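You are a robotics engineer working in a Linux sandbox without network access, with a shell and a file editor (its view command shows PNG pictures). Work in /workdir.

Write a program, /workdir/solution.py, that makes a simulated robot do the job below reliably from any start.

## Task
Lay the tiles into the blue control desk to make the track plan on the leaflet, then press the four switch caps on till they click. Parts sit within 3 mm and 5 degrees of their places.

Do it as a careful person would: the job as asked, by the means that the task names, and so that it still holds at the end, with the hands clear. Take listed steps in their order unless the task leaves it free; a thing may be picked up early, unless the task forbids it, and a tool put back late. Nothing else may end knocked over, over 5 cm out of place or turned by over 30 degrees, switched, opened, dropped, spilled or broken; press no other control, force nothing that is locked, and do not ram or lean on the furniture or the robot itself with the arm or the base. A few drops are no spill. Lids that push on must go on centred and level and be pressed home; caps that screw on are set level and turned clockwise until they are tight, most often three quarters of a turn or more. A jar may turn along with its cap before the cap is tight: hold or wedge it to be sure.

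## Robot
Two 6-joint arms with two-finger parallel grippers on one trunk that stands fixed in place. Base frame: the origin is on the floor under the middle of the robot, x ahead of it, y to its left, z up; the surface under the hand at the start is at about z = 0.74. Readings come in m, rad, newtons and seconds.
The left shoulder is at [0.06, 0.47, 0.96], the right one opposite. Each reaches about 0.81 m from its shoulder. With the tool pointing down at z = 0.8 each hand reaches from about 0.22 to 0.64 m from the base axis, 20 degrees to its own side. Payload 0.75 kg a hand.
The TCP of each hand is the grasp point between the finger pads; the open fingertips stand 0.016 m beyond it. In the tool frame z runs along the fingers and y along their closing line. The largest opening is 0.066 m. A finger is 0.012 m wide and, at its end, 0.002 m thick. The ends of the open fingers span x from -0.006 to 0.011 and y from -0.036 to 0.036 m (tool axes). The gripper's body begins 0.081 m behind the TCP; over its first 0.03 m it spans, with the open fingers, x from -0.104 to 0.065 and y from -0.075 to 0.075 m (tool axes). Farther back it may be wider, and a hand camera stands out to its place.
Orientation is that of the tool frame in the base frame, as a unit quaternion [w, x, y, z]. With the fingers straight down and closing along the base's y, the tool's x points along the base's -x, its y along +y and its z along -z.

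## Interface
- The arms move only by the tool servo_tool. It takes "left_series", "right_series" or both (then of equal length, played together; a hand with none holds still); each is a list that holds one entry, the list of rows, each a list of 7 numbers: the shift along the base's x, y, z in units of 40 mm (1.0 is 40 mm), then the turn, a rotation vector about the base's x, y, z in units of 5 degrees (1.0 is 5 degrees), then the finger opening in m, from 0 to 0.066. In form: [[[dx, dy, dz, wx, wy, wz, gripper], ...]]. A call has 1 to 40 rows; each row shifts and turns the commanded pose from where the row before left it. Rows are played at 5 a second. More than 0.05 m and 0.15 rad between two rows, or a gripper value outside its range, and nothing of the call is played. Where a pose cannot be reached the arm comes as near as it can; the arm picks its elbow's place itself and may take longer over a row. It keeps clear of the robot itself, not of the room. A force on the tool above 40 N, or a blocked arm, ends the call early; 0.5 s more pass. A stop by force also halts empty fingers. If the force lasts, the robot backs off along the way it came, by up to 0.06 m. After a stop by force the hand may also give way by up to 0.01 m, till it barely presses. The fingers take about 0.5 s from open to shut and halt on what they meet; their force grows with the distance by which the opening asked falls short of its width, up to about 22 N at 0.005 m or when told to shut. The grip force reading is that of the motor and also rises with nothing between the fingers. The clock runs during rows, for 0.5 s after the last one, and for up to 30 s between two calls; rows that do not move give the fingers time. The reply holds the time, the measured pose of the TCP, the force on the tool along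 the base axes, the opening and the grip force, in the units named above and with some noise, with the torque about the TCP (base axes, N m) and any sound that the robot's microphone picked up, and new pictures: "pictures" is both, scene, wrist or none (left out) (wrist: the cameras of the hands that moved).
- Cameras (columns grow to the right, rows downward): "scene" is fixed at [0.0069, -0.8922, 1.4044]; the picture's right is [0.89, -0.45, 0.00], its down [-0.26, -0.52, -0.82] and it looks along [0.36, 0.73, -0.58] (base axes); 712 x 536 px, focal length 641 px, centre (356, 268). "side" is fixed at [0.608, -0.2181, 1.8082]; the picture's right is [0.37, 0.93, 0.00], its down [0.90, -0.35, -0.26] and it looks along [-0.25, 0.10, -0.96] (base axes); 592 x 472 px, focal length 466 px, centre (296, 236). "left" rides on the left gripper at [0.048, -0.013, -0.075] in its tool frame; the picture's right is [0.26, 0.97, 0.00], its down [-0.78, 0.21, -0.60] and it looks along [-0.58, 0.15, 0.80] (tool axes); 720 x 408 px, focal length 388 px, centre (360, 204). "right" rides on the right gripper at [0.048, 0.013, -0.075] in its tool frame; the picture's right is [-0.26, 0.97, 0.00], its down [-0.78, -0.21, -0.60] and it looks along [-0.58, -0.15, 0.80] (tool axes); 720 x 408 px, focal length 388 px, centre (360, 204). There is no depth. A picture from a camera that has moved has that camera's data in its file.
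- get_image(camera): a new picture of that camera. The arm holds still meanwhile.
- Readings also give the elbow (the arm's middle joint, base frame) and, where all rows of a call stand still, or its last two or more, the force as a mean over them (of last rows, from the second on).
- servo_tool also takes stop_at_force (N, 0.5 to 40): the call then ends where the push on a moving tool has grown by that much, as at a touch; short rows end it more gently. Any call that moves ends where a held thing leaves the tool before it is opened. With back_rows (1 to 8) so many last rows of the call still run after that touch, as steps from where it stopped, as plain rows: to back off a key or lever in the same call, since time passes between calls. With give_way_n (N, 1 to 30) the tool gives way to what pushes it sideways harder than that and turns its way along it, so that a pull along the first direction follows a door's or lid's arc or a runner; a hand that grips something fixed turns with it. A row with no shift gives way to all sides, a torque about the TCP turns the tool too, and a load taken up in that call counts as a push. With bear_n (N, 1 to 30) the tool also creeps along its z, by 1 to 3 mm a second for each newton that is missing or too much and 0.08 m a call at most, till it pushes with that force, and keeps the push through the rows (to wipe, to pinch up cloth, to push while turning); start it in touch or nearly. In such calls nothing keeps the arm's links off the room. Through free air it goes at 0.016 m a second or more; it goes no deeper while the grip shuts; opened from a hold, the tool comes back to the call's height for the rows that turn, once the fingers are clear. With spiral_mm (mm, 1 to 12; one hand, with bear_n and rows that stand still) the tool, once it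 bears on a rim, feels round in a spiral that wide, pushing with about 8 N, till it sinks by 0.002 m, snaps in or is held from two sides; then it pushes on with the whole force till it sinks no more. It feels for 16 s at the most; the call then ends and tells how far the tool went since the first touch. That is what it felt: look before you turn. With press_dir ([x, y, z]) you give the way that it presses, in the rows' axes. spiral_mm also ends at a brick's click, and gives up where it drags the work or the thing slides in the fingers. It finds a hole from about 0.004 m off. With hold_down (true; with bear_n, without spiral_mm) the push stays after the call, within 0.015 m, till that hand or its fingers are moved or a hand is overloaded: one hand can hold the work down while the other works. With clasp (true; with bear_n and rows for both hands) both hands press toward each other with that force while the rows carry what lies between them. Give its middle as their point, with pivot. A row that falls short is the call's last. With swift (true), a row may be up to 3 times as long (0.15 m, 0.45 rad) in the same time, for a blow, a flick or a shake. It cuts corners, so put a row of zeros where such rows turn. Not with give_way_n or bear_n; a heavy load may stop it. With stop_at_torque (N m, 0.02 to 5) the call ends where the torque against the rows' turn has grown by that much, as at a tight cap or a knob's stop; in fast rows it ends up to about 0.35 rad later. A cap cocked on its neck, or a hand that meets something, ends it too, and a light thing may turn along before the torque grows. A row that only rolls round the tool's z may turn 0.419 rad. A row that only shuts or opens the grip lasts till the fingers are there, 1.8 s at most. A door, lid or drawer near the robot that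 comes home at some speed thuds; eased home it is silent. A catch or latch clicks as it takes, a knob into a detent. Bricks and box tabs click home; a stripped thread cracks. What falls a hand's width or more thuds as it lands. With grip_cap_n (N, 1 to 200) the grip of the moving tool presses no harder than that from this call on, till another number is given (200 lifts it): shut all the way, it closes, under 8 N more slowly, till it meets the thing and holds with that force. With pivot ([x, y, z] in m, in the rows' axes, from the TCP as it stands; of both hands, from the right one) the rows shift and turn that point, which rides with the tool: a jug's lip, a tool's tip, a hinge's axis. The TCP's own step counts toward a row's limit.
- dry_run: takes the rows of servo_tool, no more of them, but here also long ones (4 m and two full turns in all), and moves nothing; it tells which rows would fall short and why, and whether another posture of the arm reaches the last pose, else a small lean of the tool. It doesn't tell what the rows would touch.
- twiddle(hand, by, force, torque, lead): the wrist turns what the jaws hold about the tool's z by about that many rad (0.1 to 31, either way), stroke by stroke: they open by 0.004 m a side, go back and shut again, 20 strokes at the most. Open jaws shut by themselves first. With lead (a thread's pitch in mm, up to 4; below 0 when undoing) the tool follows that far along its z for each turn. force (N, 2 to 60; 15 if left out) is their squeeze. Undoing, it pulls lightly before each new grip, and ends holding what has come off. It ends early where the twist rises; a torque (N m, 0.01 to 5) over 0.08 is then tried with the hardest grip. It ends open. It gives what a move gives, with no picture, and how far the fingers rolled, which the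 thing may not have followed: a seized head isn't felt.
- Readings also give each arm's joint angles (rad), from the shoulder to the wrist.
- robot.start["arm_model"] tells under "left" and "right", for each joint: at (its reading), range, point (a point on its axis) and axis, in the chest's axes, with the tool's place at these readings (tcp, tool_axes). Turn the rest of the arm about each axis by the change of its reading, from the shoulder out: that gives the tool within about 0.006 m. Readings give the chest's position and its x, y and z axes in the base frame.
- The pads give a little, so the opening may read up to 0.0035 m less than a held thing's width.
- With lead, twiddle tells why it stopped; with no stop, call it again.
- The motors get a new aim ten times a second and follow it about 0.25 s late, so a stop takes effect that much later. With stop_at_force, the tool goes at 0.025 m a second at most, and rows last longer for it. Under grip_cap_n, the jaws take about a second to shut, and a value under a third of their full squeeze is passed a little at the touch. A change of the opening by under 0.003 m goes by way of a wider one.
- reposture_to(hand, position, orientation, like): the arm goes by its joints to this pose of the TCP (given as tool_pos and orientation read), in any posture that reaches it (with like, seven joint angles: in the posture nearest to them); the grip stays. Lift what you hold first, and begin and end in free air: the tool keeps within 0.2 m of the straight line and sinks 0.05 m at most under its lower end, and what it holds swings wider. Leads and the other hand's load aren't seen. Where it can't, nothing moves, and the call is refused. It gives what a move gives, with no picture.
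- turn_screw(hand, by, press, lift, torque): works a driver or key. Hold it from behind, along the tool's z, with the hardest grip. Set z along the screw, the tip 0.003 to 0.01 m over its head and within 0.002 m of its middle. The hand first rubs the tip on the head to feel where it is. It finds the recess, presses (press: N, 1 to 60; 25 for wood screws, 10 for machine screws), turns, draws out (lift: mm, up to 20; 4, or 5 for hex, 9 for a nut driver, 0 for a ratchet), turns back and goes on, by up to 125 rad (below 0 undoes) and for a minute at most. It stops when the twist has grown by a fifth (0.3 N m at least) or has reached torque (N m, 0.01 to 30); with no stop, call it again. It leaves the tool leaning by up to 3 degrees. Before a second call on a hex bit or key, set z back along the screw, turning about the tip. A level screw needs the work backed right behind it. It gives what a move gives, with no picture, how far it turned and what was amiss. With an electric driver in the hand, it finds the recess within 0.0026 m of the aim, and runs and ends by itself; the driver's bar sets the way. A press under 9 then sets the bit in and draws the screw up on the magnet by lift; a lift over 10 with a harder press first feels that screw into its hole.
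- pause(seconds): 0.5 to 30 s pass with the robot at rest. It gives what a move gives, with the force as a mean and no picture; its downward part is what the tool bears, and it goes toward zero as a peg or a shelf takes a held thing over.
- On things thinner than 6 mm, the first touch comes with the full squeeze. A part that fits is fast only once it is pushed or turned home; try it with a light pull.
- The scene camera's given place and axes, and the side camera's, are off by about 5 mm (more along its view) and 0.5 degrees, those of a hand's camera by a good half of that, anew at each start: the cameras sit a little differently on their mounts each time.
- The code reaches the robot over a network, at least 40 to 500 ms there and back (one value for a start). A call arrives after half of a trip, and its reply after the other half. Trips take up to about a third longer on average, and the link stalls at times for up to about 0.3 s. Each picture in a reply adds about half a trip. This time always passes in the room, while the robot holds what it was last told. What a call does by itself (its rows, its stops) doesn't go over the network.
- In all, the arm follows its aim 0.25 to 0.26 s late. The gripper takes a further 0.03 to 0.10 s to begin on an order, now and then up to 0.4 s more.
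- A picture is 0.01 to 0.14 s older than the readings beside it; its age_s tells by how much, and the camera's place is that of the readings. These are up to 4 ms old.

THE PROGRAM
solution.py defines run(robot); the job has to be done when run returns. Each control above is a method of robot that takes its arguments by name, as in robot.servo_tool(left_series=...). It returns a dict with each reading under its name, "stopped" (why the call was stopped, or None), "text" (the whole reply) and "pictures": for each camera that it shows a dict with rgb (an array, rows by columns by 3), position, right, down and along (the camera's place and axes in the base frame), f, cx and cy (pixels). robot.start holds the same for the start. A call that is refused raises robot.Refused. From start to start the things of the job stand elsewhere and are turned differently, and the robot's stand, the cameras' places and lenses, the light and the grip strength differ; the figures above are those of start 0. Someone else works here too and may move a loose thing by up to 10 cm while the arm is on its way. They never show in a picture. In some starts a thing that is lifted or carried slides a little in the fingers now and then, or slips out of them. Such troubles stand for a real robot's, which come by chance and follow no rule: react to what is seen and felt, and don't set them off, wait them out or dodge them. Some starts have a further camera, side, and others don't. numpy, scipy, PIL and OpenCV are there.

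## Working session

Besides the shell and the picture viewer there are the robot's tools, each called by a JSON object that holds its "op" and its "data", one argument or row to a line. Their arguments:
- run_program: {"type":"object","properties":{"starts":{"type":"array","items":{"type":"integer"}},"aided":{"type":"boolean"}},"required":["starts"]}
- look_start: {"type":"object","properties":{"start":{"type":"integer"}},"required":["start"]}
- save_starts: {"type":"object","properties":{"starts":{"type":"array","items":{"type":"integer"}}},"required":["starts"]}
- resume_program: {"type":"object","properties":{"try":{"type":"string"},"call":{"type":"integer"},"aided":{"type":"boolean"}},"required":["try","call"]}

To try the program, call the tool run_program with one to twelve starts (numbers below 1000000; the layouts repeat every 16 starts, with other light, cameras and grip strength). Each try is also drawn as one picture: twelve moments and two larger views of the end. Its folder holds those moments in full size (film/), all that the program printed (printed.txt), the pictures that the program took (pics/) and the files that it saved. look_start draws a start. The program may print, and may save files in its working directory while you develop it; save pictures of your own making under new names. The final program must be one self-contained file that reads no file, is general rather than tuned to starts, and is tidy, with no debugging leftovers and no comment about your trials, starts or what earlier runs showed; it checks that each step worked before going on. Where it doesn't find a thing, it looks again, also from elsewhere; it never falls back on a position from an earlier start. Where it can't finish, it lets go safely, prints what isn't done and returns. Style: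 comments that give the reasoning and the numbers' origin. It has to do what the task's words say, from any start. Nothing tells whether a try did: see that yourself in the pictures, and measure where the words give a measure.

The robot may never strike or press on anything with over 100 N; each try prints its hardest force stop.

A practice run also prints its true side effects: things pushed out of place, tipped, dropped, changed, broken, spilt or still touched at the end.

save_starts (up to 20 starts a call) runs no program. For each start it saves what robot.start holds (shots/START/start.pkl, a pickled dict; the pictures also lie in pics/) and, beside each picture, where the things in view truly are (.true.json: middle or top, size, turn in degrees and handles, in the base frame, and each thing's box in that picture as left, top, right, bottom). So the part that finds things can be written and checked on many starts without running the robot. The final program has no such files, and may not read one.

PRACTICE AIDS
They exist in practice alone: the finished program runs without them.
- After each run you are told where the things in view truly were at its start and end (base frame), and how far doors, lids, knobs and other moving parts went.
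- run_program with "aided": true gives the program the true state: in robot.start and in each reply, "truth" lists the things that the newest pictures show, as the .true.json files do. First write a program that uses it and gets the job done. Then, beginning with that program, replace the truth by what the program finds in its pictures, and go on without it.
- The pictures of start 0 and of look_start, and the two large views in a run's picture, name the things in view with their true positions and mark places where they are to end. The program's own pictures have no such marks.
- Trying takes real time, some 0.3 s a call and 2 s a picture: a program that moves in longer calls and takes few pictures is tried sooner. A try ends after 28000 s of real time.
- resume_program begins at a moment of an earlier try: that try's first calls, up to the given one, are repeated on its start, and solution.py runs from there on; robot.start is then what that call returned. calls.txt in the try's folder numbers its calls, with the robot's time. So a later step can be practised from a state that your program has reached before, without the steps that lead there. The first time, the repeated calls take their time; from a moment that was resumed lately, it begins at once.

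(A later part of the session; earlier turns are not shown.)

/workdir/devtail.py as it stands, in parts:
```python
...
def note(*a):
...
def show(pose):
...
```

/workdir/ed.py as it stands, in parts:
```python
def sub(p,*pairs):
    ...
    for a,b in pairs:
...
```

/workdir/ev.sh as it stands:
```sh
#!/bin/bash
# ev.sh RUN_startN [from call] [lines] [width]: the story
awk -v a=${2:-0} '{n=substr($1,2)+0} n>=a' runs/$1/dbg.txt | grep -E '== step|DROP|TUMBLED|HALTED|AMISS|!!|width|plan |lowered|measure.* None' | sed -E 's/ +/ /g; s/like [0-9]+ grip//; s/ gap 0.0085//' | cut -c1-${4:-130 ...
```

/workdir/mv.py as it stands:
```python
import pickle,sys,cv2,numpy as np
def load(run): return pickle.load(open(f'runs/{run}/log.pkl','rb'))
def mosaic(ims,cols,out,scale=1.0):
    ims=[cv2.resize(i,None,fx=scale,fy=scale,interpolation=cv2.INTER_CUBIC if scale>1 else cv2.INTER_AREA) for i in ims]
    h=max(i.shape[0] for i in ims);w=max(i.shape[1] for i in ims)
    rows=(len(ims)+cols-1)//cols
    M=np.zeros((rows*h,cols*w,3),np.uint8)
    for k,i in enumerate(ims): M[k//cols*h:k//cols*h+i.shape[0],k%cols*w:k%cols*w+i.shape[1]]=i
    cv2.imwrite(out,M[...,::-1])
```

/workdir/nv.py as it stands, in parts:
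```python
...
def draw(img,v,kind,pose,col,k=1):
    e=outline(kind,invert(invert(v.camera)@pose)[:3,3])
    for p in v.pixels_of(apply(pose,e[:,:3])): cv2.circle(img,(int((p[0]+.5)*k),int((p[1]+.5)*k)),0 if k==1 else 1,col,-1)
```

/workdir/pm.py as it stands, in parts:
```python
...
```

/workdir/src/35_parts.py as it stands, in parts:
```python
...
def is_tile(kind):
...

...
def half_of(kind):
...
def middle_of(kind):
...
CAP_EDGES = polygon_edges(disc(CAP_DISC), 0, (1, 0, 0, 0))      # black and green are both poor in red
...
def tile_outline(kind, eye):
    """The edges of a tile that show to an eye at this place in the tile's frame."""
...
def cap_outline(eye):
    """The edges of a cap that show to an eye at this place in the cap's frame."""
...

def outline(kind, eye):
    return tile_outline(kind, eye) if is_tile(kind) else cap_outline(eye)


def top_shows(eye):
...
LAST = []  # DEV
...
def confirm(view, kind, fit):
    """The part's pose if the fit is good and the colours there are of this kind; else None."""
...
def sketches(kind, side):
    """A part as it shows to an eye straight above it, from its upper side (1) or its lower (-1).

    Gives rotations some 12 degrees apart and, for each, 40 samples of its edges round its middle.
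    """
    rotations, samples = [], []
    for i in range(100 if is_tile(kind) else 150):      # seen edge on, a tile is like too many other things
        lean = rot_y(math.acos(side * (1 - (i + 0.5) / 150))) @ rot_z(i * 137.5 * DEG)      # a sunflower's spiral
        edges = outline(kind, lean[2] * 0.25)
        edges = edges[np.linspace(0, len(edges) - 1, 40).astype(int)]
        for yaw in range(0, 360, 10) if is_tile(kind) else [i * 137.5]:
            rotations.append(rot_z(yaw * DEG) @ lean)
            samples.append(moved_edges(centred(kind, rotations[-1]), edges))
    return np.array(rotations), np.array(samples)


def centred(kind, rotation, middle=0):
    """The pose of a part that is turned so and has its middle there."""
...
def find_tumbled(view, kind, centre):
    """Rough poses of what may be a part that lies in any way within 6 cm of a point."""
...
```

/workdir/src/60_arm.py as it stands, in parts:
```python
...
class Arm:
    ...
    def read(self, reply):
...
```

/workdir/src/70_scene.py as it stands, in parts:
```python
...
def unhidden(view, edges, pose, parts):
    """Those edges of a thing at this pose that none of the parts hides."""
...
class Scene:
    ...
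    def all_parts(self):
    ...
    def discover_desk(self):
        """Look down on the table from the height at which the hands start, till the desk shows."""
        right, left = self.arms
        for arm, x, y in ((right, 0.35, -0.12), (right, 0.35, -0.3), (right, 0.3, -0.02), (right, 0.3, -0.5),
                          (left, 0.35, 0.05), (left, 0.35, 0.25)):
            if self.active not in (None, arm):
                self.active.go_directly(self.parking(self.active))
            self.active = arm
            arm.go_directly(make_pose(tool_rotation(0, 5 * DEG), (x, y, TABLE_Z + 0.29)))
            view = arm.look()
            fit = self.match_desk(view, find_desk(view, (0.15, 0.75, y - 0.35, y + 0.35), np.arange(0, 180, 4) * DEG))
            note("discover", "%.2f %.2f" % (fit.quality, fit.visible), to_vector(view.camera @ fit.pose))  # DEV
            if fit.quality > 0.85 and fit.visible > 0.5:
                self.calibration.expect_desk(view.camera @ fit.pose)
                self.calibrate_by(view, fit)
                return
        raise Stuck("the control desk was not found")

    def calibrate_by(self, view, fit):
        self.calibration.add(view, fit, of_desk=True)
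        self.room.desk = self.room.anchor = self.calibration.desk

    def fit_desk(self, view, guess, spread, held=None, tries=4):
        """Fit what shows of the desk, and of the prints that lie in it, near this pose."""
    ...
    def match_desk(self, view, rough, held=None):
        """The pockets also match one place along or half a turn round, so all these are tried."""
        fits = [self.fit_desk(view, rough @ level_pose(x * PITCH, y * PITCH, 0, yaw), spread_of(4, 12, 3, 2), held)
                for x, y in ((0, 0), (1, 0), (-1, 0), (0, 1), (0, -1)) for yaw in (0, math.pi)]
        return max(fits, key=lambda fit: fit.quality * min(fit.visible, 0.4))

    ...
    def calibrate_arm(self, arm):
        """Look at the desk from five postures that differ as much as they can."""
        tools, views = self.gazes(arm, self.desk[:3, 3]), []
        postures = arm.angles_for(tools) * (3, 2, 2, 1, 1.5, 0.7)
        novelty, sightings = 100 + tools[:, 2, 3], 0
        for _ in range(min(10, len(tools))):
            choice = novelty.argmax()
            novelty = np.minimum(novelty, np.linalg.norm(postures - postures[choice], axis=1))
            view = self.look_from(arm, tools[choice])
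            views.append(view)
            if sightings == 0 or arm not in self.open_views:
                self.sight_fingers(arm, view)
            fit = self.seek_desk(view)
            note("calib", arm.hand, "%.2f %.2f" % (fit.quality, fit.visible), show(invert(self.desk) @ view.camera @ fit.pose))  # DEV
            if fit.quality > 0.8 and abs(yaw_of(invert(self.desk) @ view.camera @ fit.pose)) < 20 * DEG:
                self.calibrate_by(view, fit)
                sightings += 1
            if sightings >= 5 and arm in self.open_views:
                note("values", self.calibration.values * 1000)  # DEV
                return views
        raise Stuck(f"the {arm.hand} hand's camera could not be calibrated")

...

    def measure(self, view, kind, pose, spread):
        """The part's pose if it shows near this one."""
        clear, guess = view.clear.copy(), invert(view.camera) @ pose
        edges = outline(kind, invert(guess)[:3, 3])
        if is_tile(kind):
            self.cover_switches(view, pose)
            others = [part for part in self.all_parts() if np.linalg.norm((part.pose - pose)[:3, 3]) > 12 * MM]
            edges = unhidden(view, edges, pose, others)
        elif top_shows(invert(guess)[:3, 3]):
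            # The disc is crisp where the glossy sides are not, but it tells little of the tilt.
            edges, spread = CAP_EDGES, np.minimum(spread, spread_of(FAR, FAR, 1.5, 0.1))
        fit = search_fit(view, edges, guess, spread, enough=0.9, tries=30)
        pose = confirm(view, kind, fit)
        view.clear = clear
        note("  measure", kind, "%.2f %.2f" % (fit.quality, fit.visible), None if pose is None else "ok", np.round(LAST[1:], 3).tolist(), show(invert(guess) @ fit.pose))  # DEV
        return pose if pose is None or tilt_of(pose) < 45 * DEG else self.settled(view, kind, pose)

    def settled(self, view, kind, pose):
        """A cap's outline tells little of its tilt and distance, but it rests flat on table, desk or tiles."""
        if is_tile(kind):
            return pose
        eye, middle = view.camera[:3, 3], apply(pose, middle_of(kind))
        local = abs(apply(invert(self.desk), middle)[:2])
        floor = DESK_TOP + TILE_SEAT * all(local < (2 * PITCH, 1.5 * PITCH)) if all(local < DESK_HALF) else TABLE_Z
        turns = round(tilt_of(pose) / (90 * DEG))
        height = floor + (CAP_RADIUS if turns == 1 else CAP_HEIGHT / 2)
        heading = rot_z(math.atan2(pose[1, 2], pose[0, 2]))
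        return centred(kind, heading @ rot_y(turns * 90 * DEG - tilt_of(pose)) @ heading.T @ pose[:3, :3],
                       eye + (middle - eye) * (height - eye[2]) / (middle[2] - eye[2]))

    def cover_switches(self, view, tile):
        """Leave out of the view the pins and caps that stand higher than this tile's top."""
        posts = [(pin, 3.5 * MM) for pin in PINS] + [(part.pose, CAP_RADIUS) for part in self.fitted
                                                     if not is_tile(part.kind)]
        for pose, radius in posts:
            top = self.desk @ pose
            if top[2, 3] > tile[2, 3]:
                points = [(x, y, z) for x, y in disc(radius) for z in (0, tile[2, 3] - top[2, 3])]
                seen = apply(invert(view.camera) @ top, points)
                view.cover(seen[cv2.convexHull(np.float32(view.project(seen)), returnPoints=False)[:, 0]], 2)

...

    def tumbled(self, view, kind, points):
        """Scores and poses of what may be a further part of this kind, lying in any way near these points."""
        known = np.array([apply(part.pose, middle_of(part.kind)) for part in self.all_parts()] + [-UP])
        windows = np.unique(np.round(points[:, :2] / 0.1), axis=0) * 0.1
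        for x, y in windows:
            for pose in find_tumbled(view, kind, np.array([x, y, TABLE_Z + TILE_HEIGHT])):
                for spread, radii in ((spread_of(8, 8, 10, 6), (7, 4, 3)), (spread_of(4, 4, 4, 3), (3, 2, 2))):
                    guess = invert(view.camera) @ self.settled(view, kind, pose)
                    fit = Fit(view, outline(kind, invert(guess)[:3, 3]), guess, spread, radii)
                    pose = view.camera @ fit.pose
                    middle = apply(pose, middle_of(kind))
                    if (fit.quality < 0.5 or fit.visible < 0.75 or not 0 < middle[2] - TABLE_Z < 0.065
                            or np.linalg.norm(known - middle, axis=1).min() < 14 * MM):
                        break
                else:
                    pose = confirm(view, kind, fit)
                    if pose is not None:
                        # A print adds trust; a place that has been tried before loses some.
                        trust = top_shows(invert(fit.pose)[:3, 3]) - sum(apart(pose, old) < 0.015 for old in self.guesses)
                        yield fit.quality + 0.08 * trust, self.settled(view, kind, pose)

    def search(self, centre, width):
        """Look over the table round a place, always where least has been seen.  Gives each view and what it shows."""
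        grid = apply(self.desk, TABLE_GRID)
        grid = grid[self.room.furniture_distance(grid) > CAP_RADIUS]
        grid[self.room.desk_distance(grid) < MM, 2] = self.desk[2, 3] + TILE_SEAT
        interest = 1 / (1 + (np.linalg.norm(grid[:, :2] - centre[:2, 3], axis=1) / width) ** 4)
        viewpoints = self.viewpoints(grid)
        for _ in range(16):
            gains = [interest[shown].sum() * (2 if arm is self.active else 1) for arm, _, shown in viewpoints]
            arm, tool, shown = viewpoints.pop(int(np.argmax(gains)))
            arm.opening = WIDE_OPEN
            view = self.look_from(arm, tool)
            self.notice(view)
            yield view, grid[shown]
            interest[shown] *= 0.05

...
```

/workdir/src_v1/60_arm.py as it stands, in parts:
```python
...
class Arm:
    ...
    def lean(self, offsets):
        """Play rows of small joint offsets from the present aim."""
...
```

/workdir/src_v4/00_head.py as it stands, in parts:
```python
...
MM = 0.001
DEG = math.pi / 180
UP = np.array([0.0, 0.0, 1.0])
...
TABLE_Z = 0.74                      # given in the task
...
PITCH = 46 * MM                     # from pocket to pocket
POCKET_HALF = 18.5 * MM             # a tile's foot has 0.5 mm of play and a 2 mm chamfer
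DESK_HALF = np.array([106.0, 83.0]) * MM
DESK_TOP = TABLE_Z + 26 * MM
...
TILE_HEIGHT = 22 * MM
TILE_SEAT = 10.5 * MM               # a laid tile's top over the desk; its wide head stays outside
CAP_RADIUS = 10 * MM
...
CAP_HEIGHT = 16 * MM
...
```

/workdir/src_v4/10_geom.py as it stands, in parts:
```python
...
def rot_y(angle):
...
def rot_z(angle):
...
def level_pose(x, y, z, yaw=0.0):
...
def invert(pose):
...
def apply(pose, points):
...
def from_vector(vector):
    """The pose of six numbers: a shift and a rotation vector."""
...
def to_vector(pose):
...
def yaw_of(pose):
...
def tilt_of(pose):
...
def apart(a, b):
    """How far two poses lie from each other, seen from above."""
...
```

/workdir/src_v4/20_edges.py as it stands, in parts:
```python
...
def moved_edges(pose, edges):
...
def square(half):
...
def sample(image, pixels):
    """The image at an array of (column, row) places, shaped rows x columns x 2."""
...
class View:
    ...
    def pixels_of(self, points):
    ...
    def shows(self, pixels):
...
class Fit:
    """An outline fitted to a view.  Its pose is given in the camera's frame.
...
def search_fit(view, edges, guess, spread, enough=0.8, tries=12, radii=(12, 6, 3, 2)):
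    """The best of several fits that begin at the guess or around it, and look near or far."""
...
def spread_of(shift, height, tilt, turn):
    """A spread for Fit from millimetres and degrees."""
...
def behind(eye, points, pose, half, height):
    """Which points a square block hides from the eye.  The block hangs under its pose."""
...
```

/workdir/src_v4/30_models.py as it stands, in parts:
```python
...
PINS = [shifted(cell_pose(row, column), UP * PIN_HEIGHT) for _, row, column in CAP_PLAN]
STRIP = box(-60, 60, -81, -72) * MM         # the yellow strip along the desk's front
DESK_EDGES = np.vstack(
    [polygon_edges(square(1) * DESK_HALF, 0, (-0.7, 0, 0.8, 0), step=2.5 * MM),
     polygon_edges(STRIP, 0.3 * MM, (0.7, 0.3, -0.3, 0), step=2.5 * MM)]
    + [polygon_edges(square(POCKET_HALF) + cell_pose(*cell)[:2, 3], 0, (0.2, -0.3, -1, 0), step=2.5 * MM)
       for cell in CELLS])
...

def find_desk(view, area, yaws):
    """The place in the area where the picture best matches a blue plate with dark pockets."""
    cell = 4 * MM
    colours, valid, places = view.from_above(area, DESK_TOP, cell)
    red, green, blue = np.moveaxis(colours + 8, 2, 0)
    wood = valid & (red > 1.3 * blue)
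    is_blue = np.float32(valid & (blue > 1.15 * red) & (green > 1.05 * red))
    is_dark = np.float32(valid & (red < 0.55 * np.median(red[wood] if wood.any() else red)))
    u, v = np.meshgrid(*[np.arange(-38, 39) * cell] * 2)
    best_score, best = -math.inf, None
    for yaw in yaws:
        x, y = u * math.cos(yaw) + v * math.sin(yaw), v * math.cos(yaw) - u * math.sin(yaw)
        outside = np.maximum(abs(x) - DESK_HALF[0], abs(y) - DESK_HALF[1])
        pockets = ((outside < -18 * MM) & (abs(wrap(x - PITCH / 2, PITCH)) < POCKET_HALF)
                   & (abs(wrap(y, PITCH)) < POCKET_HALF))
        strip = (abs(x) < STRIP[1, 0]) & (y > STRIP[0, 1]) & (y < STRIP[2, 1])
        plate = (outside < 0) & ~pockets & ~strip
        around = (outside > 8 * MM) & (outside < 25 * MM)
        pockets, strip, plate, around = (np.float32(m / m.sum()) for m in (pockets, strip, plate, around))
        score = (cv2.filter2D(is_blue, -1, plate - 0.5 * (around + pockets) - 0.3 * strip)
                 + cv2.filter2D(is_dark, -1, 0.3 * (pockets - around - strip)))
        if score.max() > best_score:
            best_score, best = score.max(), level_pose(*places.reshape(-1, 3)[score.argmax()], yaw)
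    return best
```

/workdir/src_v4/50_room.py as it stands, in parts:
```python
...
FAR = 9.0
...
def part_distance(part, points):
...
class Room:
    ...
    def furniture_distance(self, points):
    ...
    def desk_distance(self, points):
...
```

View /workdir/v/m.png

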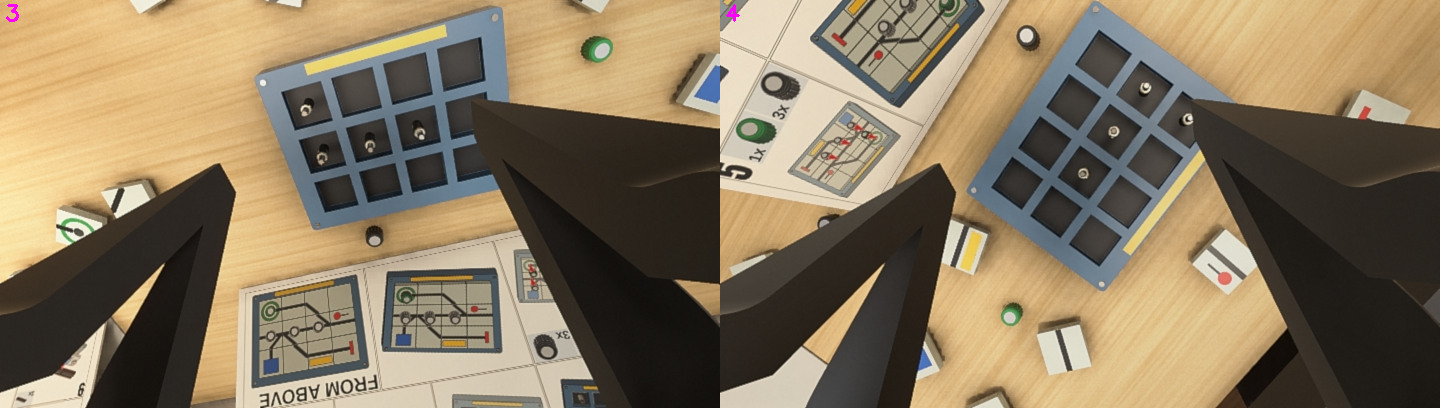

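```bash
cd /workdir; for s in 16 21 25 28; do echo "--- $s"; grep -E 'DROP|TUMBLED|plan .*part tilt ([4-9]|[0-9][0-9]+) ' runs/016_start$s/dbg.txt | sed -E 's/ +/ /g; s/like [0-9]+ grip//; s/ gap 0.0085//' | cut -c1-110 | awk '/TUMBLED/{k++; if(k>3) next} !/TUMBLED/{k=0} {print}' | head -24; done
```

```text
--- 16
c142 p39 302s DROP curve [ 477.3 -206.1 848. ]
c152 p42 324s TUMBLED curve 1.07 [ 489.7 -200.7 787.4] [ 2.1 3.2 89.2]
c237 p56 470s DROP signal [343.2 -18.1 848. ]
c278 p64 530s DROP points [468.2 -17.4 848. ]
c285 p66 541s TUMBLED points 0.87 [477.8 -26.4 775.4] [-48.4 -21. -43.3]
c287 p67 555s TUMBLED points 1.02 [479. -24.7 773.4] [-48.2 -20.9 -43.3]
c287 p67 555s plan points right  7 tilt 4 part tilt 51 total 13.71 direct 13.71
c313 p71 599s plan points left  3 tilt -17 part tilt 51 total 14.31 direct inf
c324 p72 623s plan points left  3 tilt -5 part tilt 51 total 14.73 direct inf
c330 p75 636s TUMBLED points 0.73 [482.7 -20.5 763.5] [-28.2 -74.4 -34.3]
c332 p76 646s TUMBLED points 0.85 [482.3 -21.3 764.6] [-28.1 -74.4 -34.5]
c334 p77 661s TUMBLED points 0.85 [482.3 -21.3 764.6] [-28.1 -74.4 -34.5]
c336 p78 672s plan points left  4 tilt -39 part tilt 79 total 14.89 direct inf
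c342 p81 701s TUMBLED points 0.84 [482.7 -19.8 764. ] [-27.4 -74.9 -34.7]
c344 p82 717s TUMBLED points 0.84 [482.7 -19.8 764. ] [-27.4 -74.9 -34.7]
c346 p83 732s TUMBLED points 0.84 [482.7 -19.8 764. ] [-27.4 -74.9 -34.7]
c350 p85 760s plan points left  4 tilt -38 part tilt 78 total 10.88 direct inf
c358 p86 775s plan points left  0 tilt -34 part tilt 79 total 15.98 direct inf
c365 p87 785s plan points left  0 tilt -33 part tilt 78 total 15.96 direct inf
c372 p88 795s plan points left  0 tilt -33 part tilt 78 total 15.96 direct inf
c378 p89 804s plan points left  8 tilt -28 part tilt 78 total 16.50 direct inf
c385 p90 813s plan points left  8 tilt -28 part tilt 78 total 16.50 direct inf
c392 p91 823s plan points left  2 tilt 33 part tilt 78 total 16.60 direct inf
c400 p92 839s plan points left  0 tilt -33 part tilt 78 total 15.96 direct inf
--- 21
c99 p33 225s DROP platform [548.5 193.9 848. ]
c281 p64 485s DROP points [524.9 4.2 848. ]
c373 p79 621s DROP blank [ 528.9 -187.8 848. ]
c382 p82 633s TUMBLED blank 1.03 [ 540.6 -175.1 798.3] [ 7. -7.9 106.2]
c382 p82 633s plan blank right  0 tilt -4 part tilt 9 total 0.13 direct 0.13
c446 p93 745s DROP straight [377.4 -81. 848. ]
c489 p101 814s DROP turntable [ 519.7 -247.5 848. ]
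--- 25
c65 p26 184s DROP buffer stop [ 318.3 -155.4 848. ]
c72 p28 196s TUMBLED buffer stop 0.93 [ 317.8 -163. 787.9] [ -0.9 1. -152.1]
c74 p29 209s TUMBLED buffer stop 1.00 [ 318. -162.1 787.9] [ 0.9 1.1 -152.2]
c133 p39 306s DROP curve [ 313.8 -145.9 848. ]
c183 p48 380s DROP engine shed [449.5 20. 848. ]
c326 p71 602s DROP mirrored points [ 390.7 -376.8 848. ]
c414 p86 730s DROP blank [ 381.3 -222.4 848. ]
c422 p88 748s TUMBLED blank 0.88 [ 344.7 -247.6 786.9] [65.5 44.1 48.5]
c425 p89 767s TUMBLED blank 0.92 [ 406.9 -128.1 761.2] [ -5.9 -22.1 86. ]
c428 p90 790s TUMBLED blank 0.92 [ 406.9 -128.1 761.2] [ -5.9 -22.1 86. ]
c428 p90 790s plan blank right  5 tilt 2 part tilt 21 total 9.62 direct 9.62
c428 p90 790s plan blank right  5 tilt 2 part tilt 21 total 9.62 direct 9.62
c434 p93 826s TUMBLED blank 0.85 [ 377.9 -179.9 765.2] [ 63.2 6.4 164. ]
c436 p94 844s TUMBLED blank 0.85 [ 377.9 -179.9 765.2] [ 63.2 6.4 164. ]
c438 p95 854s TUMBLED blank 0.85 [ 377.9 -179.9 765.2] [ 63.2 6.4 164. ]
c444 p98 885s plan blank right  4 tilt -32 part tilt 42 total 9.77 direct 9.66
c444 p98 885s plan blank right  5 tilt -37 part tilt 42 total 9.66 direct 9.66
c450 p101 917s TUMBLED blank 0.83 [ 408.3 -131.7 773.7] [-29.3 -25.1 87.3]
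c452 p102 933s TUMBLED blank 0.83 [ 408.3 -131.7 773.7] [-29.3 -25.1 87.3]
c454 p103 947s TUMBLED blank 0.88 [ 332.2 -241.3 783.6] [-142.4 39.5 73.5]
c456 p104 962s plan blank right  0 tilt 80 part tilt 125 total inf direct inf
c468 p106 993s DROP curve [ 475.1 -497.8 848. ]
c509 p113 1052s DROP straight [ 335.8 -100.3 848. ]
c611 p133 1218s plan blank right  8 tilt -15 part tilt 125 total 8.50 direct inf
--- 28
c114 p35 261s DROP platform [434. 79.8 848. ]
c121 p37 273s TUMBLED platform 1.07 [423.5 78.3 787.6] [ 9.2 -0.5 163.5]
c121 p37 273s plan platform left  2 tilt 16 part tilt 6 total 2.58 direct 2.58
c159 p44 342s DROP curve [ 394.3 -128.2 848. ]
c201 p52 416s DROP engine shed [501.1 104.9 848. ]
c208 p54 431s TUMBLED engine shed 0.86 [519.3 189.2 745.8] [ 71.4 -163.9 4.1]
c210 p55 442s TUMBLED engine shed 0.86 [519.3 189.2 745.8] [ 71.4 -163.9 4.1]
c212 p56 454s TUMBLED engine shed 0.96 [518.9 189.9 745. ] [ 64.1 166.2 -2.5]
c212 p56 454s plan engine shed left  10 tilt 39 part tilt 178 total 9.27 direct inf
c218 p57 472s plan engine shed left  10 tilt -9 part tilt 179 total 14.20 direct inf
c237 p61 501s plan engine shed left  13 tilt 40 part tilt 180 total 8.50 direct inf
c348 p81 683s DROP points [ 464. -240.3 848. ]
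c353 p82 692s TUMBLED points 0.89 [ 447.8 -313.4 739.1] [ 123.7 -125.6 -5.8]
c355 p83 707s TUMBLED points 0.93 [ 450.6 -314.4 736. ] [177.8 -1.3 2.1]
c355 p83 707s plan points right  13 tilt 38 part tilt 177 total 23.05 direct inf
c382 p87 755s plan points right  13 tilt 38 part tilt 177 total 23.15 direct inf
c438 p96 850s DROP mirrored points [351.3 153.3 848. ]
c507 p108 960s DROP curve [391.5 35.5 848. ]
c514 p110 973s TUMBLED curve 1.05 [393. 45.3 799.3] [ 0. 1.3 21.6]
c574 p121 1082s DROP turntable [ 394.8 -264.7 848. ]
c658 p136 1219s DROP black cap [ 465. -101.4 848. ]
c665 p138 1230s TUMBLED black cap 1.01 [469.3 -88.6 792.5] [ 0. -0. -24.]
c716 p146 1324s DROP black cap [436.9 -91.8 848. ]
c723 p148 1338s TUMBLED black cap 0.62 [377.6 -70.8 776.5] [ 1.3 -180. -0. ]
```

```bash
cd /workdir && ./ev.sh 016_start16 287 32; python3 pm.py 016_start16 67 68 69 70 72 76 85 86
```

```text
c287 p67 555s TUMBLED points 1.02 [479. -24.7 773.4] [-48.2 -20.9 -43.3]
c287 p67 555s plan points right  7 tilt -10 part tilt 0 total 2.28 direct 2.28
c287 p67 555s plan points right  7 tilt 4 part tilt 51 total 13.71 direct 13.71
c295 p68 576s width 44.5 [0.1 1. 1. ] [ 0.8 -0.3 -0.5]
c308 p70 593s lowered: short 9.0 left 0.4 [-0.8 0.6 9.4] [-0.6 -0.4 -0.2]
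c313 p71 599s == step points 0
c313 p71 599s plan points left  3 tilt -17 part tilt 51 total 14.31 direct inf
c322 p72 620s width 26.3 [ 2.5 8.2 -2.4] [-1.2 -0.5 -0. ]
c324 p72 623s == step points 1
c324 p72 623s plan points left  3 tilt -5 part tilt 51 total 14.73 direct inf
c326 p73 626s measure points 0.44 0.96 None [0.156, 0.246, 0.794] [-1.1 5.3 6.6] [ 29.7 -34.6 -18.1]
c326 p73 626s == step points 2
c328 p74 632s measure points 0.37 0.94 None [0.206, 0.213, 0.771] [-1.9 -0.9 -0.2] [-0.3 -2.3 0.4]
c328 p74 632s AMISS points False
c330 p75 636s TUMBLED points 0.73 [482.7 -20.5 763.5] [-28.2 -74.4 -34.3]
c332 p76 646s TUMBLED points 0.85 [482.3 -21.3 764.6] [-28.1 -74.4 -34.5]
c334 p77 661s TUMBLED points 0.85 [482.3 -21.3 764.6] [-28.1 -74.4 -34.5]
c336 p78 672s TUMBLED points 0.95 [482.2 -22.2 765.8] [-28.2 -75.1 -34.7]
c336 p78 672s plan points left  4 tilt -39 part tilt 79 total 14.89 direct inf
c338 p79 687s measure points 0.95 0.47 None [0.092, 0.23, 0.776] [-3.5 -0.1 0.9] [-0.1 -0.3 0.1]
c338 p79 687s == step points 3
c340 p80 694s measure points 0.44 0.93 None [0.255, 0.261, 0.753] [ 1. -0.8 -0. ] [ 0. -0.7 0.1]
c340 p80 694s AMISS points False
c342 p81 701s TUMBLED points 0.84 [482.7 -19.8 764. ] [-27.4 -74.9 -34.7]
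c344 p82 717s TUMBLED points 0.84 [482.7 -19.8 764. ] [-27.4 -74.9 -34.7]
c346 p83 732s TUMBLED points 0.84 [482.7 -19.8 764. ] [-27.4 -74.9 -34.7]
c348 p84 744s TUMBLED points 0.87 [482.8 -20.4 766.3] [-28.6 -74.6 -34.2]
c350 p85 760s TUMBLED points 0.87 [482.8 -20.4 766.3] [-28.6 -74.6 -34.2]
c350 p85 760s plan points left  4 tilt -38 part tilt 78 total 10.88 direct inf
c358 p86 775s == step points 4
c358 p86 775s plan points left  0 tilt -34 part tilt 79 total 15.98 direct inf
c365 p87 785s == step points 5
```

View /workdir/v/m.png

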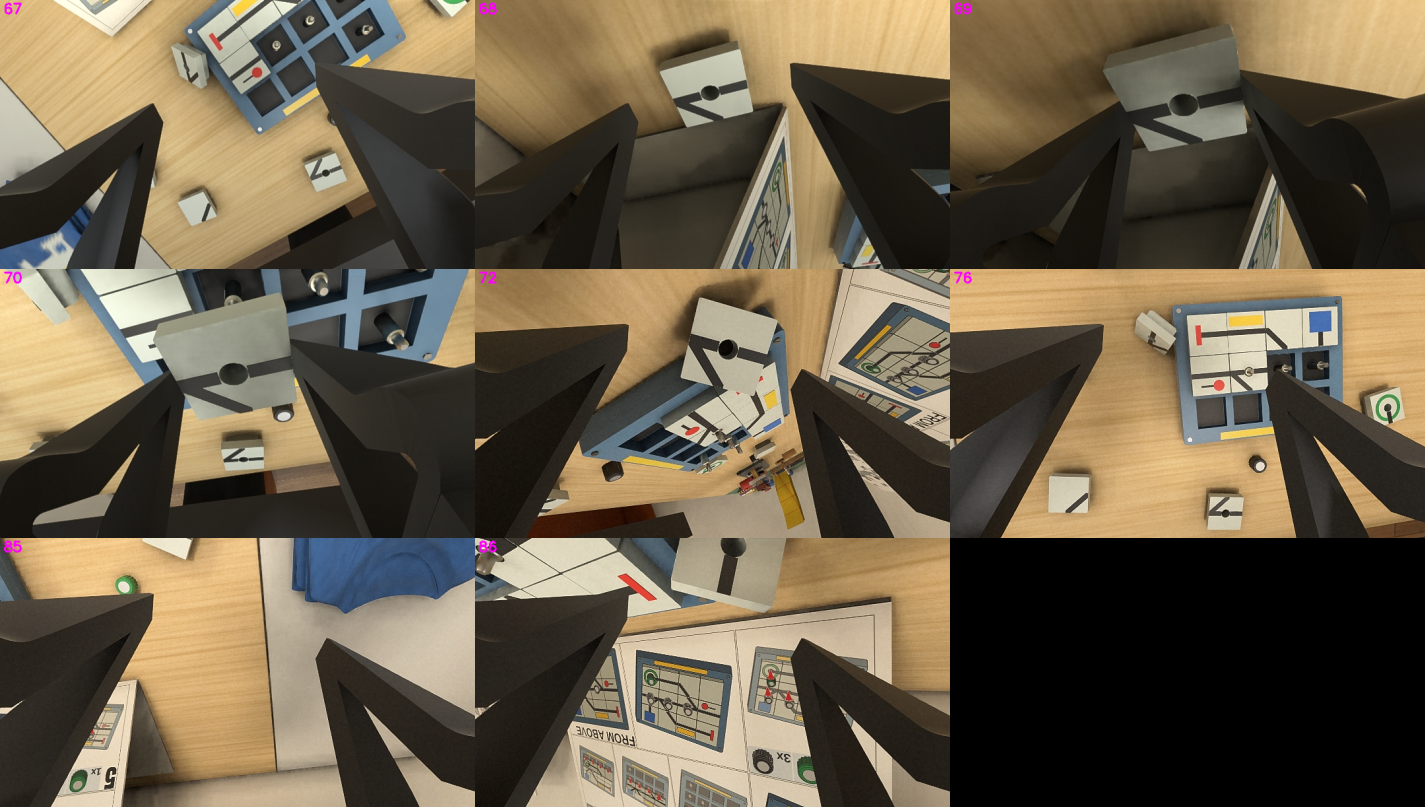

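```bash
cd /workdir && ./ev.sh 016_start28 716 200 | grep -v TUMBLED | grep -v '== step' | head -70
```

```text
c716 p146 1324s DROP black cap [436.9 -91.8 848. ]
c716 p146 1324s HALTED 0.0 [435.4 -89.7 848. ]
c721 p147 1332s measure black cap 0.31 1.00 None [0.132, 0.132, 0.933] [-4.4 3.4 -0. ] [ 0. 0.1 -0. ]
c721 p147 1332s AMISS black cap False
c728 p150 1372s plan black cap right  1 tilt -30 part tilt 90 total 6.29 direct 6.29
c731 p151 1390s measure black cap 0.33 0.50 None [0.14, 0.14, 0.934] [ 2.4 0.8 -0.6] [-0. -0. 0.]
c735 p153 1408s plan black cap right  1 tilt -0 part tilt 90 total 9.26 direct 12.02
c737 p154 1419s plan black cap right  1 tilt 0 part tilt 90 total 9.25 direct 33.71
c745 p155 1430s width 16.0 [-1.3 -0.1 1.6] [ 1.3 1.4 -0.1]
c760 p158 1450s plan black cap right  1 tilt -40 part tilt 90 total 3.75 direct 3.75
c762 p159 1454s measure black cap 0.39 1.00 None [0.208, 0.211, 0.914] [-2. 1. -1.2] [ 0.3 -1.1 0. ]
c764 p160 1463s plan black cap left  1 tilt -30 part tilt 90 total 8.76 direct 8.76
c773 p161 1490s width 19.2 [0. 0.6 1.1] [-0. 0.1 -0.5]
c783 p163 1505s lowered: short 2.5 left 0.1 [-0.6 -0.4 2.6] [-0.5 -0.5 -0.2]
c788 p164 1511s plan black cap right  0 tilt -0 part tilt 0 total 0.12 direct 0.11
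c798 p165 1532s !! None ['heard: snap']
c804 p166 1539s plan green cap left  0 tilt -25 part tilt 0 total 3.00 direct 3.00
c813 p167 1556s width 19.2 [2.8 0.9 1.8] [-0.4 -0.2 -0.4]
c817 p168 1563s DROP green cap [396.5 -67.5 848. ]
c817 p168 1563s HALTED 0.0 [397.1 -68.3 849.2]
c824 p170 1582s AMISS green cap False
c837 p176 1653s plan green cap right  0 tilt 5 part tilt 0 total 0.01 direct 0.01
c839 p177 1671s measure green cap 0.53 1.00 None [0.113, 0.113, 0.923] [-2.9 0.3 5.6] [-0. -0. 0.]
c841 p178 1676s AMISS green cap False
c864 p188 1811s plan green cap right  0 tilt -45 part tilt 0 total inf direct inf
c864 p188 1811s plan green cap right  0 tilt -45 part tilt 0 total inf direct inf
c866 p189 1820s measure turntable 0.88 0.95 None [0.131, 0.199, 0.924] [-0.1 -0.1 0. ] [-0. -0.1 0. ]
c866 p189 1820s AMISS turntable True
c866 p189 1820s AMISS green cap False
c869 p190 1831s measure turntable 0.86 0.96 None [0.159, 0.223, 0.913] [ 0. -0.1 -0. ] [-0. 0.1 -0. ]
c869 p190 1831s AMISS turntable True
c871 p191 1834s measure turntable 0.86 0.96 None [0.157, 0.218, 0.908] [-0.1 -0.1 0.1] [-0.1 0. -0. ]
c871 p191 1834s AMISS turntable True
c873 p192 1836s measure turntable 0.85 0.96 None [0.152, 0.215, 0.905] [-0.2 -0.1 0.1] [-0.1 -0.2 0. ]
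c873 p192 1836s AMISS turntable False
c904 p205 2000s plan turntable right  0 tilt 51 part tilt 144 total inf direct inf gap 0.004
c906 p206 2009s AMISS green cap False
c930 p217 2126s plan green cap right  0 tilt 17 part tilt 90 total inf direct inf gap 0.004
c932 p218 2134s measure turntable 0.87 0.96 None [0.134, 0.2, 0.921] [-0.1 -0.2 0. ] [-0.1 -0.1 -0. ]
c932 p218 2134s AMISS turntable False
c932 p218 2134s AMISS green cap False
c936 p220 2145s plan turntable right  0 tilt 51 part tilt 144 total inf direct inf gap 0.004
c936 p220 2145s plan green cap right  0 tilt 17 part tilt 90 total inf direct inf gap 0.004
c938 p221 2153s measure turntable 0.88 0.96 None [0.136, 0.203, 0.929] [-0.2 -0.2 0. ] [-0.1 -0.2 0. ]
c938 p221 2153s AMISS turntable False
c938 p221 2153s AMISS green cap False
```

```bash
cd /workdir && ./ev.sh 016_start28 716 200 | grep TUMBLED | cut -c1-90 | head -22; python3 pm.py 016_start28 151 155 156 159 170 171 172 177 189
```

```text
c723 p148 1338s TUMBLED black cap 0.62 [377.6 -70.8 776.5] [ 1.3 -180. -0. ]
c725 p149 1353s TUMBLED black cap 0.91 [ 482.7 -185.7 750. ] [ -1.1 -123. -122.6]
c728 p150 1372s TUMBLED black cap 0.98 [ 482.3 -185.7 750. ] [ 0.6 -124. -123.8]
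c733 p152 1399s TUMBLED black cap 0.93 [ 491.2 -196.1 750. ] [11.7 89.2 3.1]
c735 p153 1408s TUMBLED black cap 0.93 [ 491.2 -196.1 750. ] [11.7 89.2 3.1]
c764 p160 1463s TUMBLED black cap 1.00 [282. -1.7 750. ] [-4.8 92.6 41.8]
c826 p171 1586s TUMBLED green cap 0.59 [380. -68.3 786.5] [ -5.3 -92.2 -38.7]
c829 p172 1608s TUMBLED green cap 0.84 [396. -73.7 792.5] [-0. 0. -3.9]
c831 p173 1618s TUMBLED green cap 0.84 [396. -73.7 792.5] [-0. 0. -3.9]
c833 p174 1631s TUMBLED green cap 0.84 [396. -73.7 792.5] [-0. 0. -3.9]
c835 p175 1644s TUMBLED green cap 0.84 [396. -73.7 792.5] [-0. 0. -3.9]
c837 p176 1653s TUMBLED green cap 0.84 [396. -73.7 792.5] [-0. 0. -3.9]
c843 p179 1686s TUMBLED green cap 0.72 [387.8 -71.9 792.5] [ -0. 0. 156.4]
c845 p180 1699s TUMBLED green cap 0.72 [387.8 -71.9 792.5] [ -0. 0. 156.4]
c847 p181 1716s TUMBLED green cap 0.72 [387.8 -71.9 792.5] [ -0. 0. 156.4]
c850 p182 1735s TUMBLED green cap 0.72 [387.8 -71.9 792.5] [ -0. 0. 156.4]
c852 p183 1747s TUMBLED green cap 0.72 [387.8 -71.9 792.5] [ -0. 0. 156.4]
c854 p184 1758s TUMBLED green cap 0.72 [387.8 -71.9 792.5] [ -0. 0. 156.4]
c857 p185 1772s TUMBLED green cap 0.72 [387.8 -71.9 792.5] [ -0. 0. 156.4]
c859 p186 1785s TUMBLED green cap 0.72 [387.8 -71.9 792.5] [ -0. 0. 156.4]
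c862 p187 1803s TUMBLED green cap 0.72 [387.8 -71.9 792.5] [ -0. 0. 156.4]
c864 p188 1811s TUMBLED green cap 0.73 [ 617.4 -148.7 756. ] [ 0. -0. 92.9]
```

View /workdir/v/m.png

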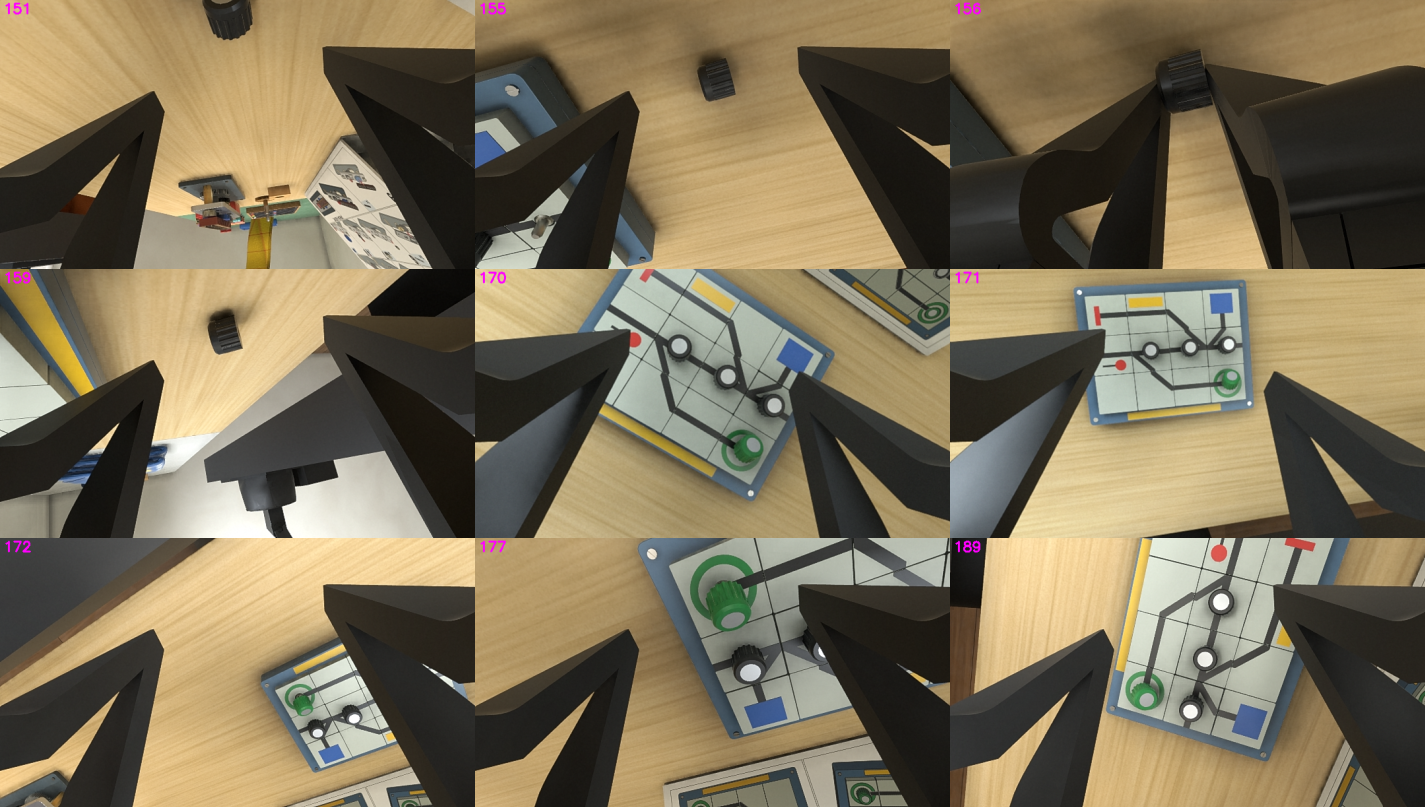

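```bash
cd /workdir
python3 - <<'E'
from ed import sub
sub('30_models.py',
('''def find_desk(view, area, yaws):''','''def front_share(view, desk):
    """How much of the desk's long rims shows as this pose has it: yellow in front, not so behind."""
    front = np.linspace(np.r_[STRIP[[0, 3]].mean(0), 0], np.r_[STRIP[[1, 2]].mean(0), 0], 24)[2:-2]
    pixels = view.pixels_of(apply(desk, [front, -front]))
    colours, shown = sample(view.rgb, pixels), view.shows(pixels)
    yellow = colours[..., 0] > 1.25 * colours[..., 2]
    return ((yellow == [[True], [False]]) & shown).sum() / max(shown.sum(), 10)


def find_desk(view, area, yaws):'''))
sub('70_scene.py',
('''            fit = self.match_desk(view, find_desk(view, (0.15, 0.75, y - 0.35, y + 0.35), np.arange(0, 180, 4) * DEG))
            note("discover", "%.2f %.2f" % (fit.quality, fit.visible), to_vector(view.camera @ fit.pose))  # DEV
            if fit.quality > 0.85 and fit.visible > 0.5:
''','''            fit = self.fit_empty_desk(view, (0.15, 0.75, y - 0.35, y + 0.35))
            note("discover", "%.2f %.2f %.2f" % (fit.quality, fit.visible, front_share(view, view.camera @ fit.pose)), to_vector(view.camera @ fit.pose))  # DEV
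            if fit.quality > 0.82 and fit.visible > 0.5 and front_share(view, view.camera @ fit.pose) > 0.75:
'''),
('''    def calibrate_by(self''','''    def fit_empty_desk(self, view, area):
        """Its edges match nearly as well half a turn round, so the yellow strip decides."""
        pose = view.camera @ self.match_desk(view, find_desk(view, area, np.arange(0, 360, 4) * DEG)).pose
        pose = max(pose, pose @ level_pose(0, 0, 0, math.pi), key=lambda pose: front_share(view, pose))
        return Fit(view, DESK_EDGES, invert(view.camera) @ pose, spread_of(4, 12, 3, 2), (4, 3, 2, 2))

    def calibrate_by(self'''),
('''        """The pockets also match one place along or half a turn round, so all these are tried."""
        fits = [self.fit_desk(view, rough @ level_pose(x * PITCH, y * PITCH, 0, yaw), spread_of(4, 12, 3, 2), held)
                for x, y in ((0, 0), (1, 0), (-1, 0), (0, 1), (0, -1)) for yaw in (0, math.pi)]
''','''        """The pockets also match one place along, so those places are tried too."""
        fits = [self.fit_desk(view, rough @ level_pose(x * PITCH, y * PITCH, 0), spread_of(4, 12, 3, 2), held)
                for x, y in ((0, 0), (1, 0), (-1, 0), (0, 1), (0, -1))]
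'''),
('''            if fit.quality > 0.8 and abs(yaw_of(invert(self.desk) @ view.camera @ fit.pose)) < 20 * DEG:
''','''            if fit.quality > 0.8 and front_share(view, view.camera @ fit.pose) > 0.6:
'''))
s=open('src/70_scene.py').read()
a=s.index('    def measure(self'); b=s.index('    def cover_switches')
s=s[:a]+'''    def measure(self, view, kind, pose, spread):
        """The part's pose if it shows near this one."""
        clear = view.clear.copy()
        if is_tile(kind):
            self.cover_switches(view, pose)
            others = [part for part in self.all_parts() if np.linalg.norm((part.pose - pose)[:3, 3]) > 12 * MM]
            edges = unhidden(view, outline(view, kind, pose), pose, others)
            fit = search_fit(view, edges, invert(view.camera) @ pose, spread, enough=0.9, tries=30)
        elif tilt_of(pose) < 8 * DEG:
            # The disc is crisp where the glossy sides are not, but it tells little of the tilt.
            spread = np.minimum(spread, spread_of(FAR, FAR, 1.5, 0.1))
            fit = search_fit(view, CAP_EDGES, invert(view.camera) @ pose, spread, enough=0.9, tries=30)
        else:
            starts = [pose @ from_vector(self.random.normal(size=6) * spread) for _ in range(30)]
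            fit = max((self.fit_roughly(view, kind, start) for start in starts), key=lambda fit: fit.merit)
        found = confirm(view, kind, fit)
        view.clear = clear
        note("  measure", kind, "%.2f %.2f" % (fit.quality, fit.visible), None if found is None else "ok", np.round(LAST[1:], 3).tolist(), show(invert(pose) @ view.camera @ fit.pose))  # DEV
        return found

    def fit_roughly(self, view, kind, pose):
        """Fit a part whose outline, as the first guess has it, may be a good deal off."""
        for spread, radii in ((spread_of(8, 8, 10, 6), (7, 4, 3)), (spread_of(4, 4, 4, 3), (3, 2, 2))):
            resting = None if is_tile(kind) else self.resting_cap(view, kind, pose)
            if resting is not None:
                pose, spread = resting, spread_of(8, 0.2, 0.3, 20)
            level = level_pose(*apply(pose, middle_of(kind)))
            fit = Fit(view, moved_edges(invert(level) @ pose, outline(view, kind, pose)),
                      invert(view.camera) @ level, spread, radii)
            fit.pose = fit.pose @ invert(level) @ pose
            pose = view.camera @ fit.pose
            if fit.quality < 0.4:
                break
        return fit

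    def resting_cap(self, view, kind, pose):
        """A cap's outline tells little of its tilt and distance, but it rests flat on table, desk or tiles.

        None if it seems to be in the air or to hang on a pin.
        """
        eye, middle = view.camera[:3, 3], apply(pose, middle_of(kind))
        local = apply(invert(self.desk), middle)[:2]
        on_desk, on_tiles = all(abs(local) < DESK_HALF), all(abs(local) < (2 * PITCH, 1.5 * PITCH))
        turns = round(tilt_of(pose) / (90 * DEG))
        height = (DESK_TOP if on_desk else TABLE_Z) + TILE_SEAT * on_tiles + (CAP_RADIUS if turns == 1 else CAP_HEIGHT / 2)
        stretch = (height - eye[2]) / (middle[2] - eye[2])
        if stretch > 1.2 or any(np.linalg.norm(local - pin[:2, 3]) < CAP_RADIUS for pin in PINS):
            return None
        heading = rot_z(math.atan2(pose[1, 2], pose[0, 2]))
        return centred(kind, heading @ rot_y(turns * 90 * DEG - tilt_of(pose)) @ heading.T @ pose[:3, :3],
                       eye + (middle - eye) * stretch)

'''+s[b:]
a=s.index('    def tumbled(self'); b=s.index('    def search(self')
s=s[:a]+'''    def could_lie(self, kind, pose):
        """Whether a part here would neither float nor reach deep into anything else."""
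        core = apply(pose, np.c_[square(0.6 * half_of(kind)), np.zeros(4)] + middle_of(kind))
        over_desk = self.room.desk_distance(pose[:3, 3] - UP) < half_of(kind)
        room = np.min([core[:, 2] - TABLE_Z, self.room.desk_distance(core + UP * POCKET_DEPTH),
                       self.room.furniture_distance(core)] + [part_distance(part, core) for part in self.all_parts()])
        return room > 2 * MM and core[:, 2].min() < (DESK_TOP if over_desk else TABLE_Z) + 2 * TILE_HEIGHT

    def tumbled(self, view, kind, points):
        """Scores and poses of what may be a further part of this kind, lying in any way near these points."""
        for x, y in np.unique(np.round(points[:, :2], 1), axis=0):
            for rough in find_tumbled(view, kind, np.array([x, y, TABLE_Z + TILE_HEIGHT])):
                fit = self.fit_roughly(view, kind, rough)
                if fit.quality > 0.55 and fit.visible > 0.75 and self.could_lie(kind, view.camera @ fit.pose):
                    pose = confirm(view, kind, fit)
                    if pose is not None:
                        # A print adds trust; a place that has been tried before loses some.
                        trust = kind != "blank" and top_shows(invert(fit.pose)[:3, 3])
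                        trust -= sum(apart(pose, old) < 15 * MM for old in self.guesses)
                        yield fit.quality + 0.08 * trust, pose

'''+s[b:]
open('src/70_scene.py','w').write(s)
sub('35_parts.py',
('''def outline(kind, eye):
    return tile_outline(kind, eye) if is_tile(kind) else cap_outline(eye)
''','''def outline_for(kind, eye):
    return tile_outline(kind, eye) if is_tile(kind) else cap_outline(eye)


def outline(view, kind, pose):
    return outline_for(kind, apply(invert(pose), view.camera[:3, 3]))
'''),('edges = outline(kind, lean[2] * 0.25)','edges = outline_for(kind, lean[2] * 0.25)'))
sub('00_head.py',('DESK_HALF =','POCKET_DEPTH = 12 * MM\nDESK_HALF ='))
E
sed -i 's/e=outline(kind,invert(invert(v.camera)@pose)\[:3,3\])/e=outline(v,kind,pose)/' nv.py; ./build.sh
export OMP_NUM_THREADS=1 OPENBLAS_NUM_THREADS=1; (timeout 3000 python3 t53.py 0 > /tmp/o0 2>&1 &) ; (timeout 3000 python3 t53.py 1 > /tmp/o1 2>&1 &); sleep 20; cat /tmp/o0 /tmp/o1
```

```text
2038 solution.py
Traceback (most recent call last):
  File "/workdir/t53.py", line 11, in <module>
    t0=time.time(); L=list(s.tumbled(v,kind,g)); out[i]=(L,time.time()-t0)
                      ~~~~^^^^^^^^^^^^^^^^^^^^^
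  File "<string>", line 1553, in tumbled
AttributeError: 'Scene' object has no attribute 'guesses'
Traceback (most recent call last):
  File "/workdir/t53.py", line 11, in <module>
    t0=time.time(); L=list(s.tumbled(v,kind,g)); out[i]=(L,time.time()-t0)
                      ~~~~^^^^^^^^^^^^^^^^^^^^^
  File "<string>", line 1553, in tumbled
AttributeError: 'Scene' object has no attribute 'guesses'
```

{"op": "save_starts", "data": {
  "starts": [100,101,102,103,104,105,106,107,108,109,110,111,112,113,114,115,116,117,118,119]
}}

```text
shots/100: start.pkl, pics/000_scene.true.json, pics/000_right.true.json, pics/000_left.true.json, pics/000_side.true.json
shots/101: start.pkl, pics/000_scene.true.json, pics/000_right.true.json, pics/000_left.true.json, pics/000_side.true.json
shots/102: start.pkl, pics/000_scene.true.json, pics/000_right.true.json, pics/000_left.true.json, pics/000_side.true.json
shots/103: start.pkl, pics/000_scene.true.json, pics/000_right.true.json, pics/000_left.true.json, pics/000_side.true.json
shots/104: start.pkl, pics/000_scene.true.json, pics/000_right.true.json, pics/000_left.true.json, pics/000_side.true.json
shots/105: start.pkl, pics/000_scene.true.json, pics/000_right.true.json, pics/000_left.true.json, pics/000_side.true.json
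shots/106: start.pkl, pics/000_scene.true.json, pics/000_right.true.json, pics/000_left.true.json, pics/000_side.true.json
shots/107: start.pkl, pics/000_scene.true.json, pics/000_right.true.json, pics/000_left.true.json, pics/000_side.true.json
shots/108: start.pkl, pics/000_scene.true.json, pics/000_right.true.json, pics/000_left.true.json, pics/000_side.true.json
shots/109: start.pkl, pics/000_scene.true.json, pics/000_right.true.json, pics/000_left.true.json, pics/000_side.true.json
shots/110: start.pkl, pics/000_scene.true.json, pics/000_right.true.json, pics/000_left.true.json, pics/000_side.true.json
shots/111: start.pkl, pics/000_scene.true.json, pics/000_right.true.json, pics/000_left.true.json, pics/000_side.true.json
shots/112: start.pkl, pics/000_scene.true.json, pics/000_right.true.json, pics/000_left.true.json, pics/000_side.true.json
shots/113: start.pkl, pics/000_scene.true.json, pics/000_right.true.json, pics/000_left.true.json, pics/000_side.true.json
shots/114: start.pkl, pics/000_scene.true.json, pics/000_right.true.json, pics/000_left.true.json, pics/000_side.true.json
shots/115: start.pkl, pics/000_scene.true.json, pics/000_right.true.json, pics/000_left.true.json, pics/000_side.true.json
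shots/116: start.pkl, pics/000_scene.true.json, pics/000_right.true.json, pics/000_left.true.json, pics/000_side.true.json
shots/117: start.pkl, pics/000_scene.true.json, pics/000_right.true.json, pics/000_left.true.json, pics/000_side.true.json
shots/118: start.pkl, pics/000_scene.true.json, pics/000_right.true.json, pics/000_left.true.json, pics/000_side.true.json
shots/119: start.pkl, pics/000_scene.true.json, pics/000_right.true.json, pics/000_left.true.json, pics/000_side.true.json
```

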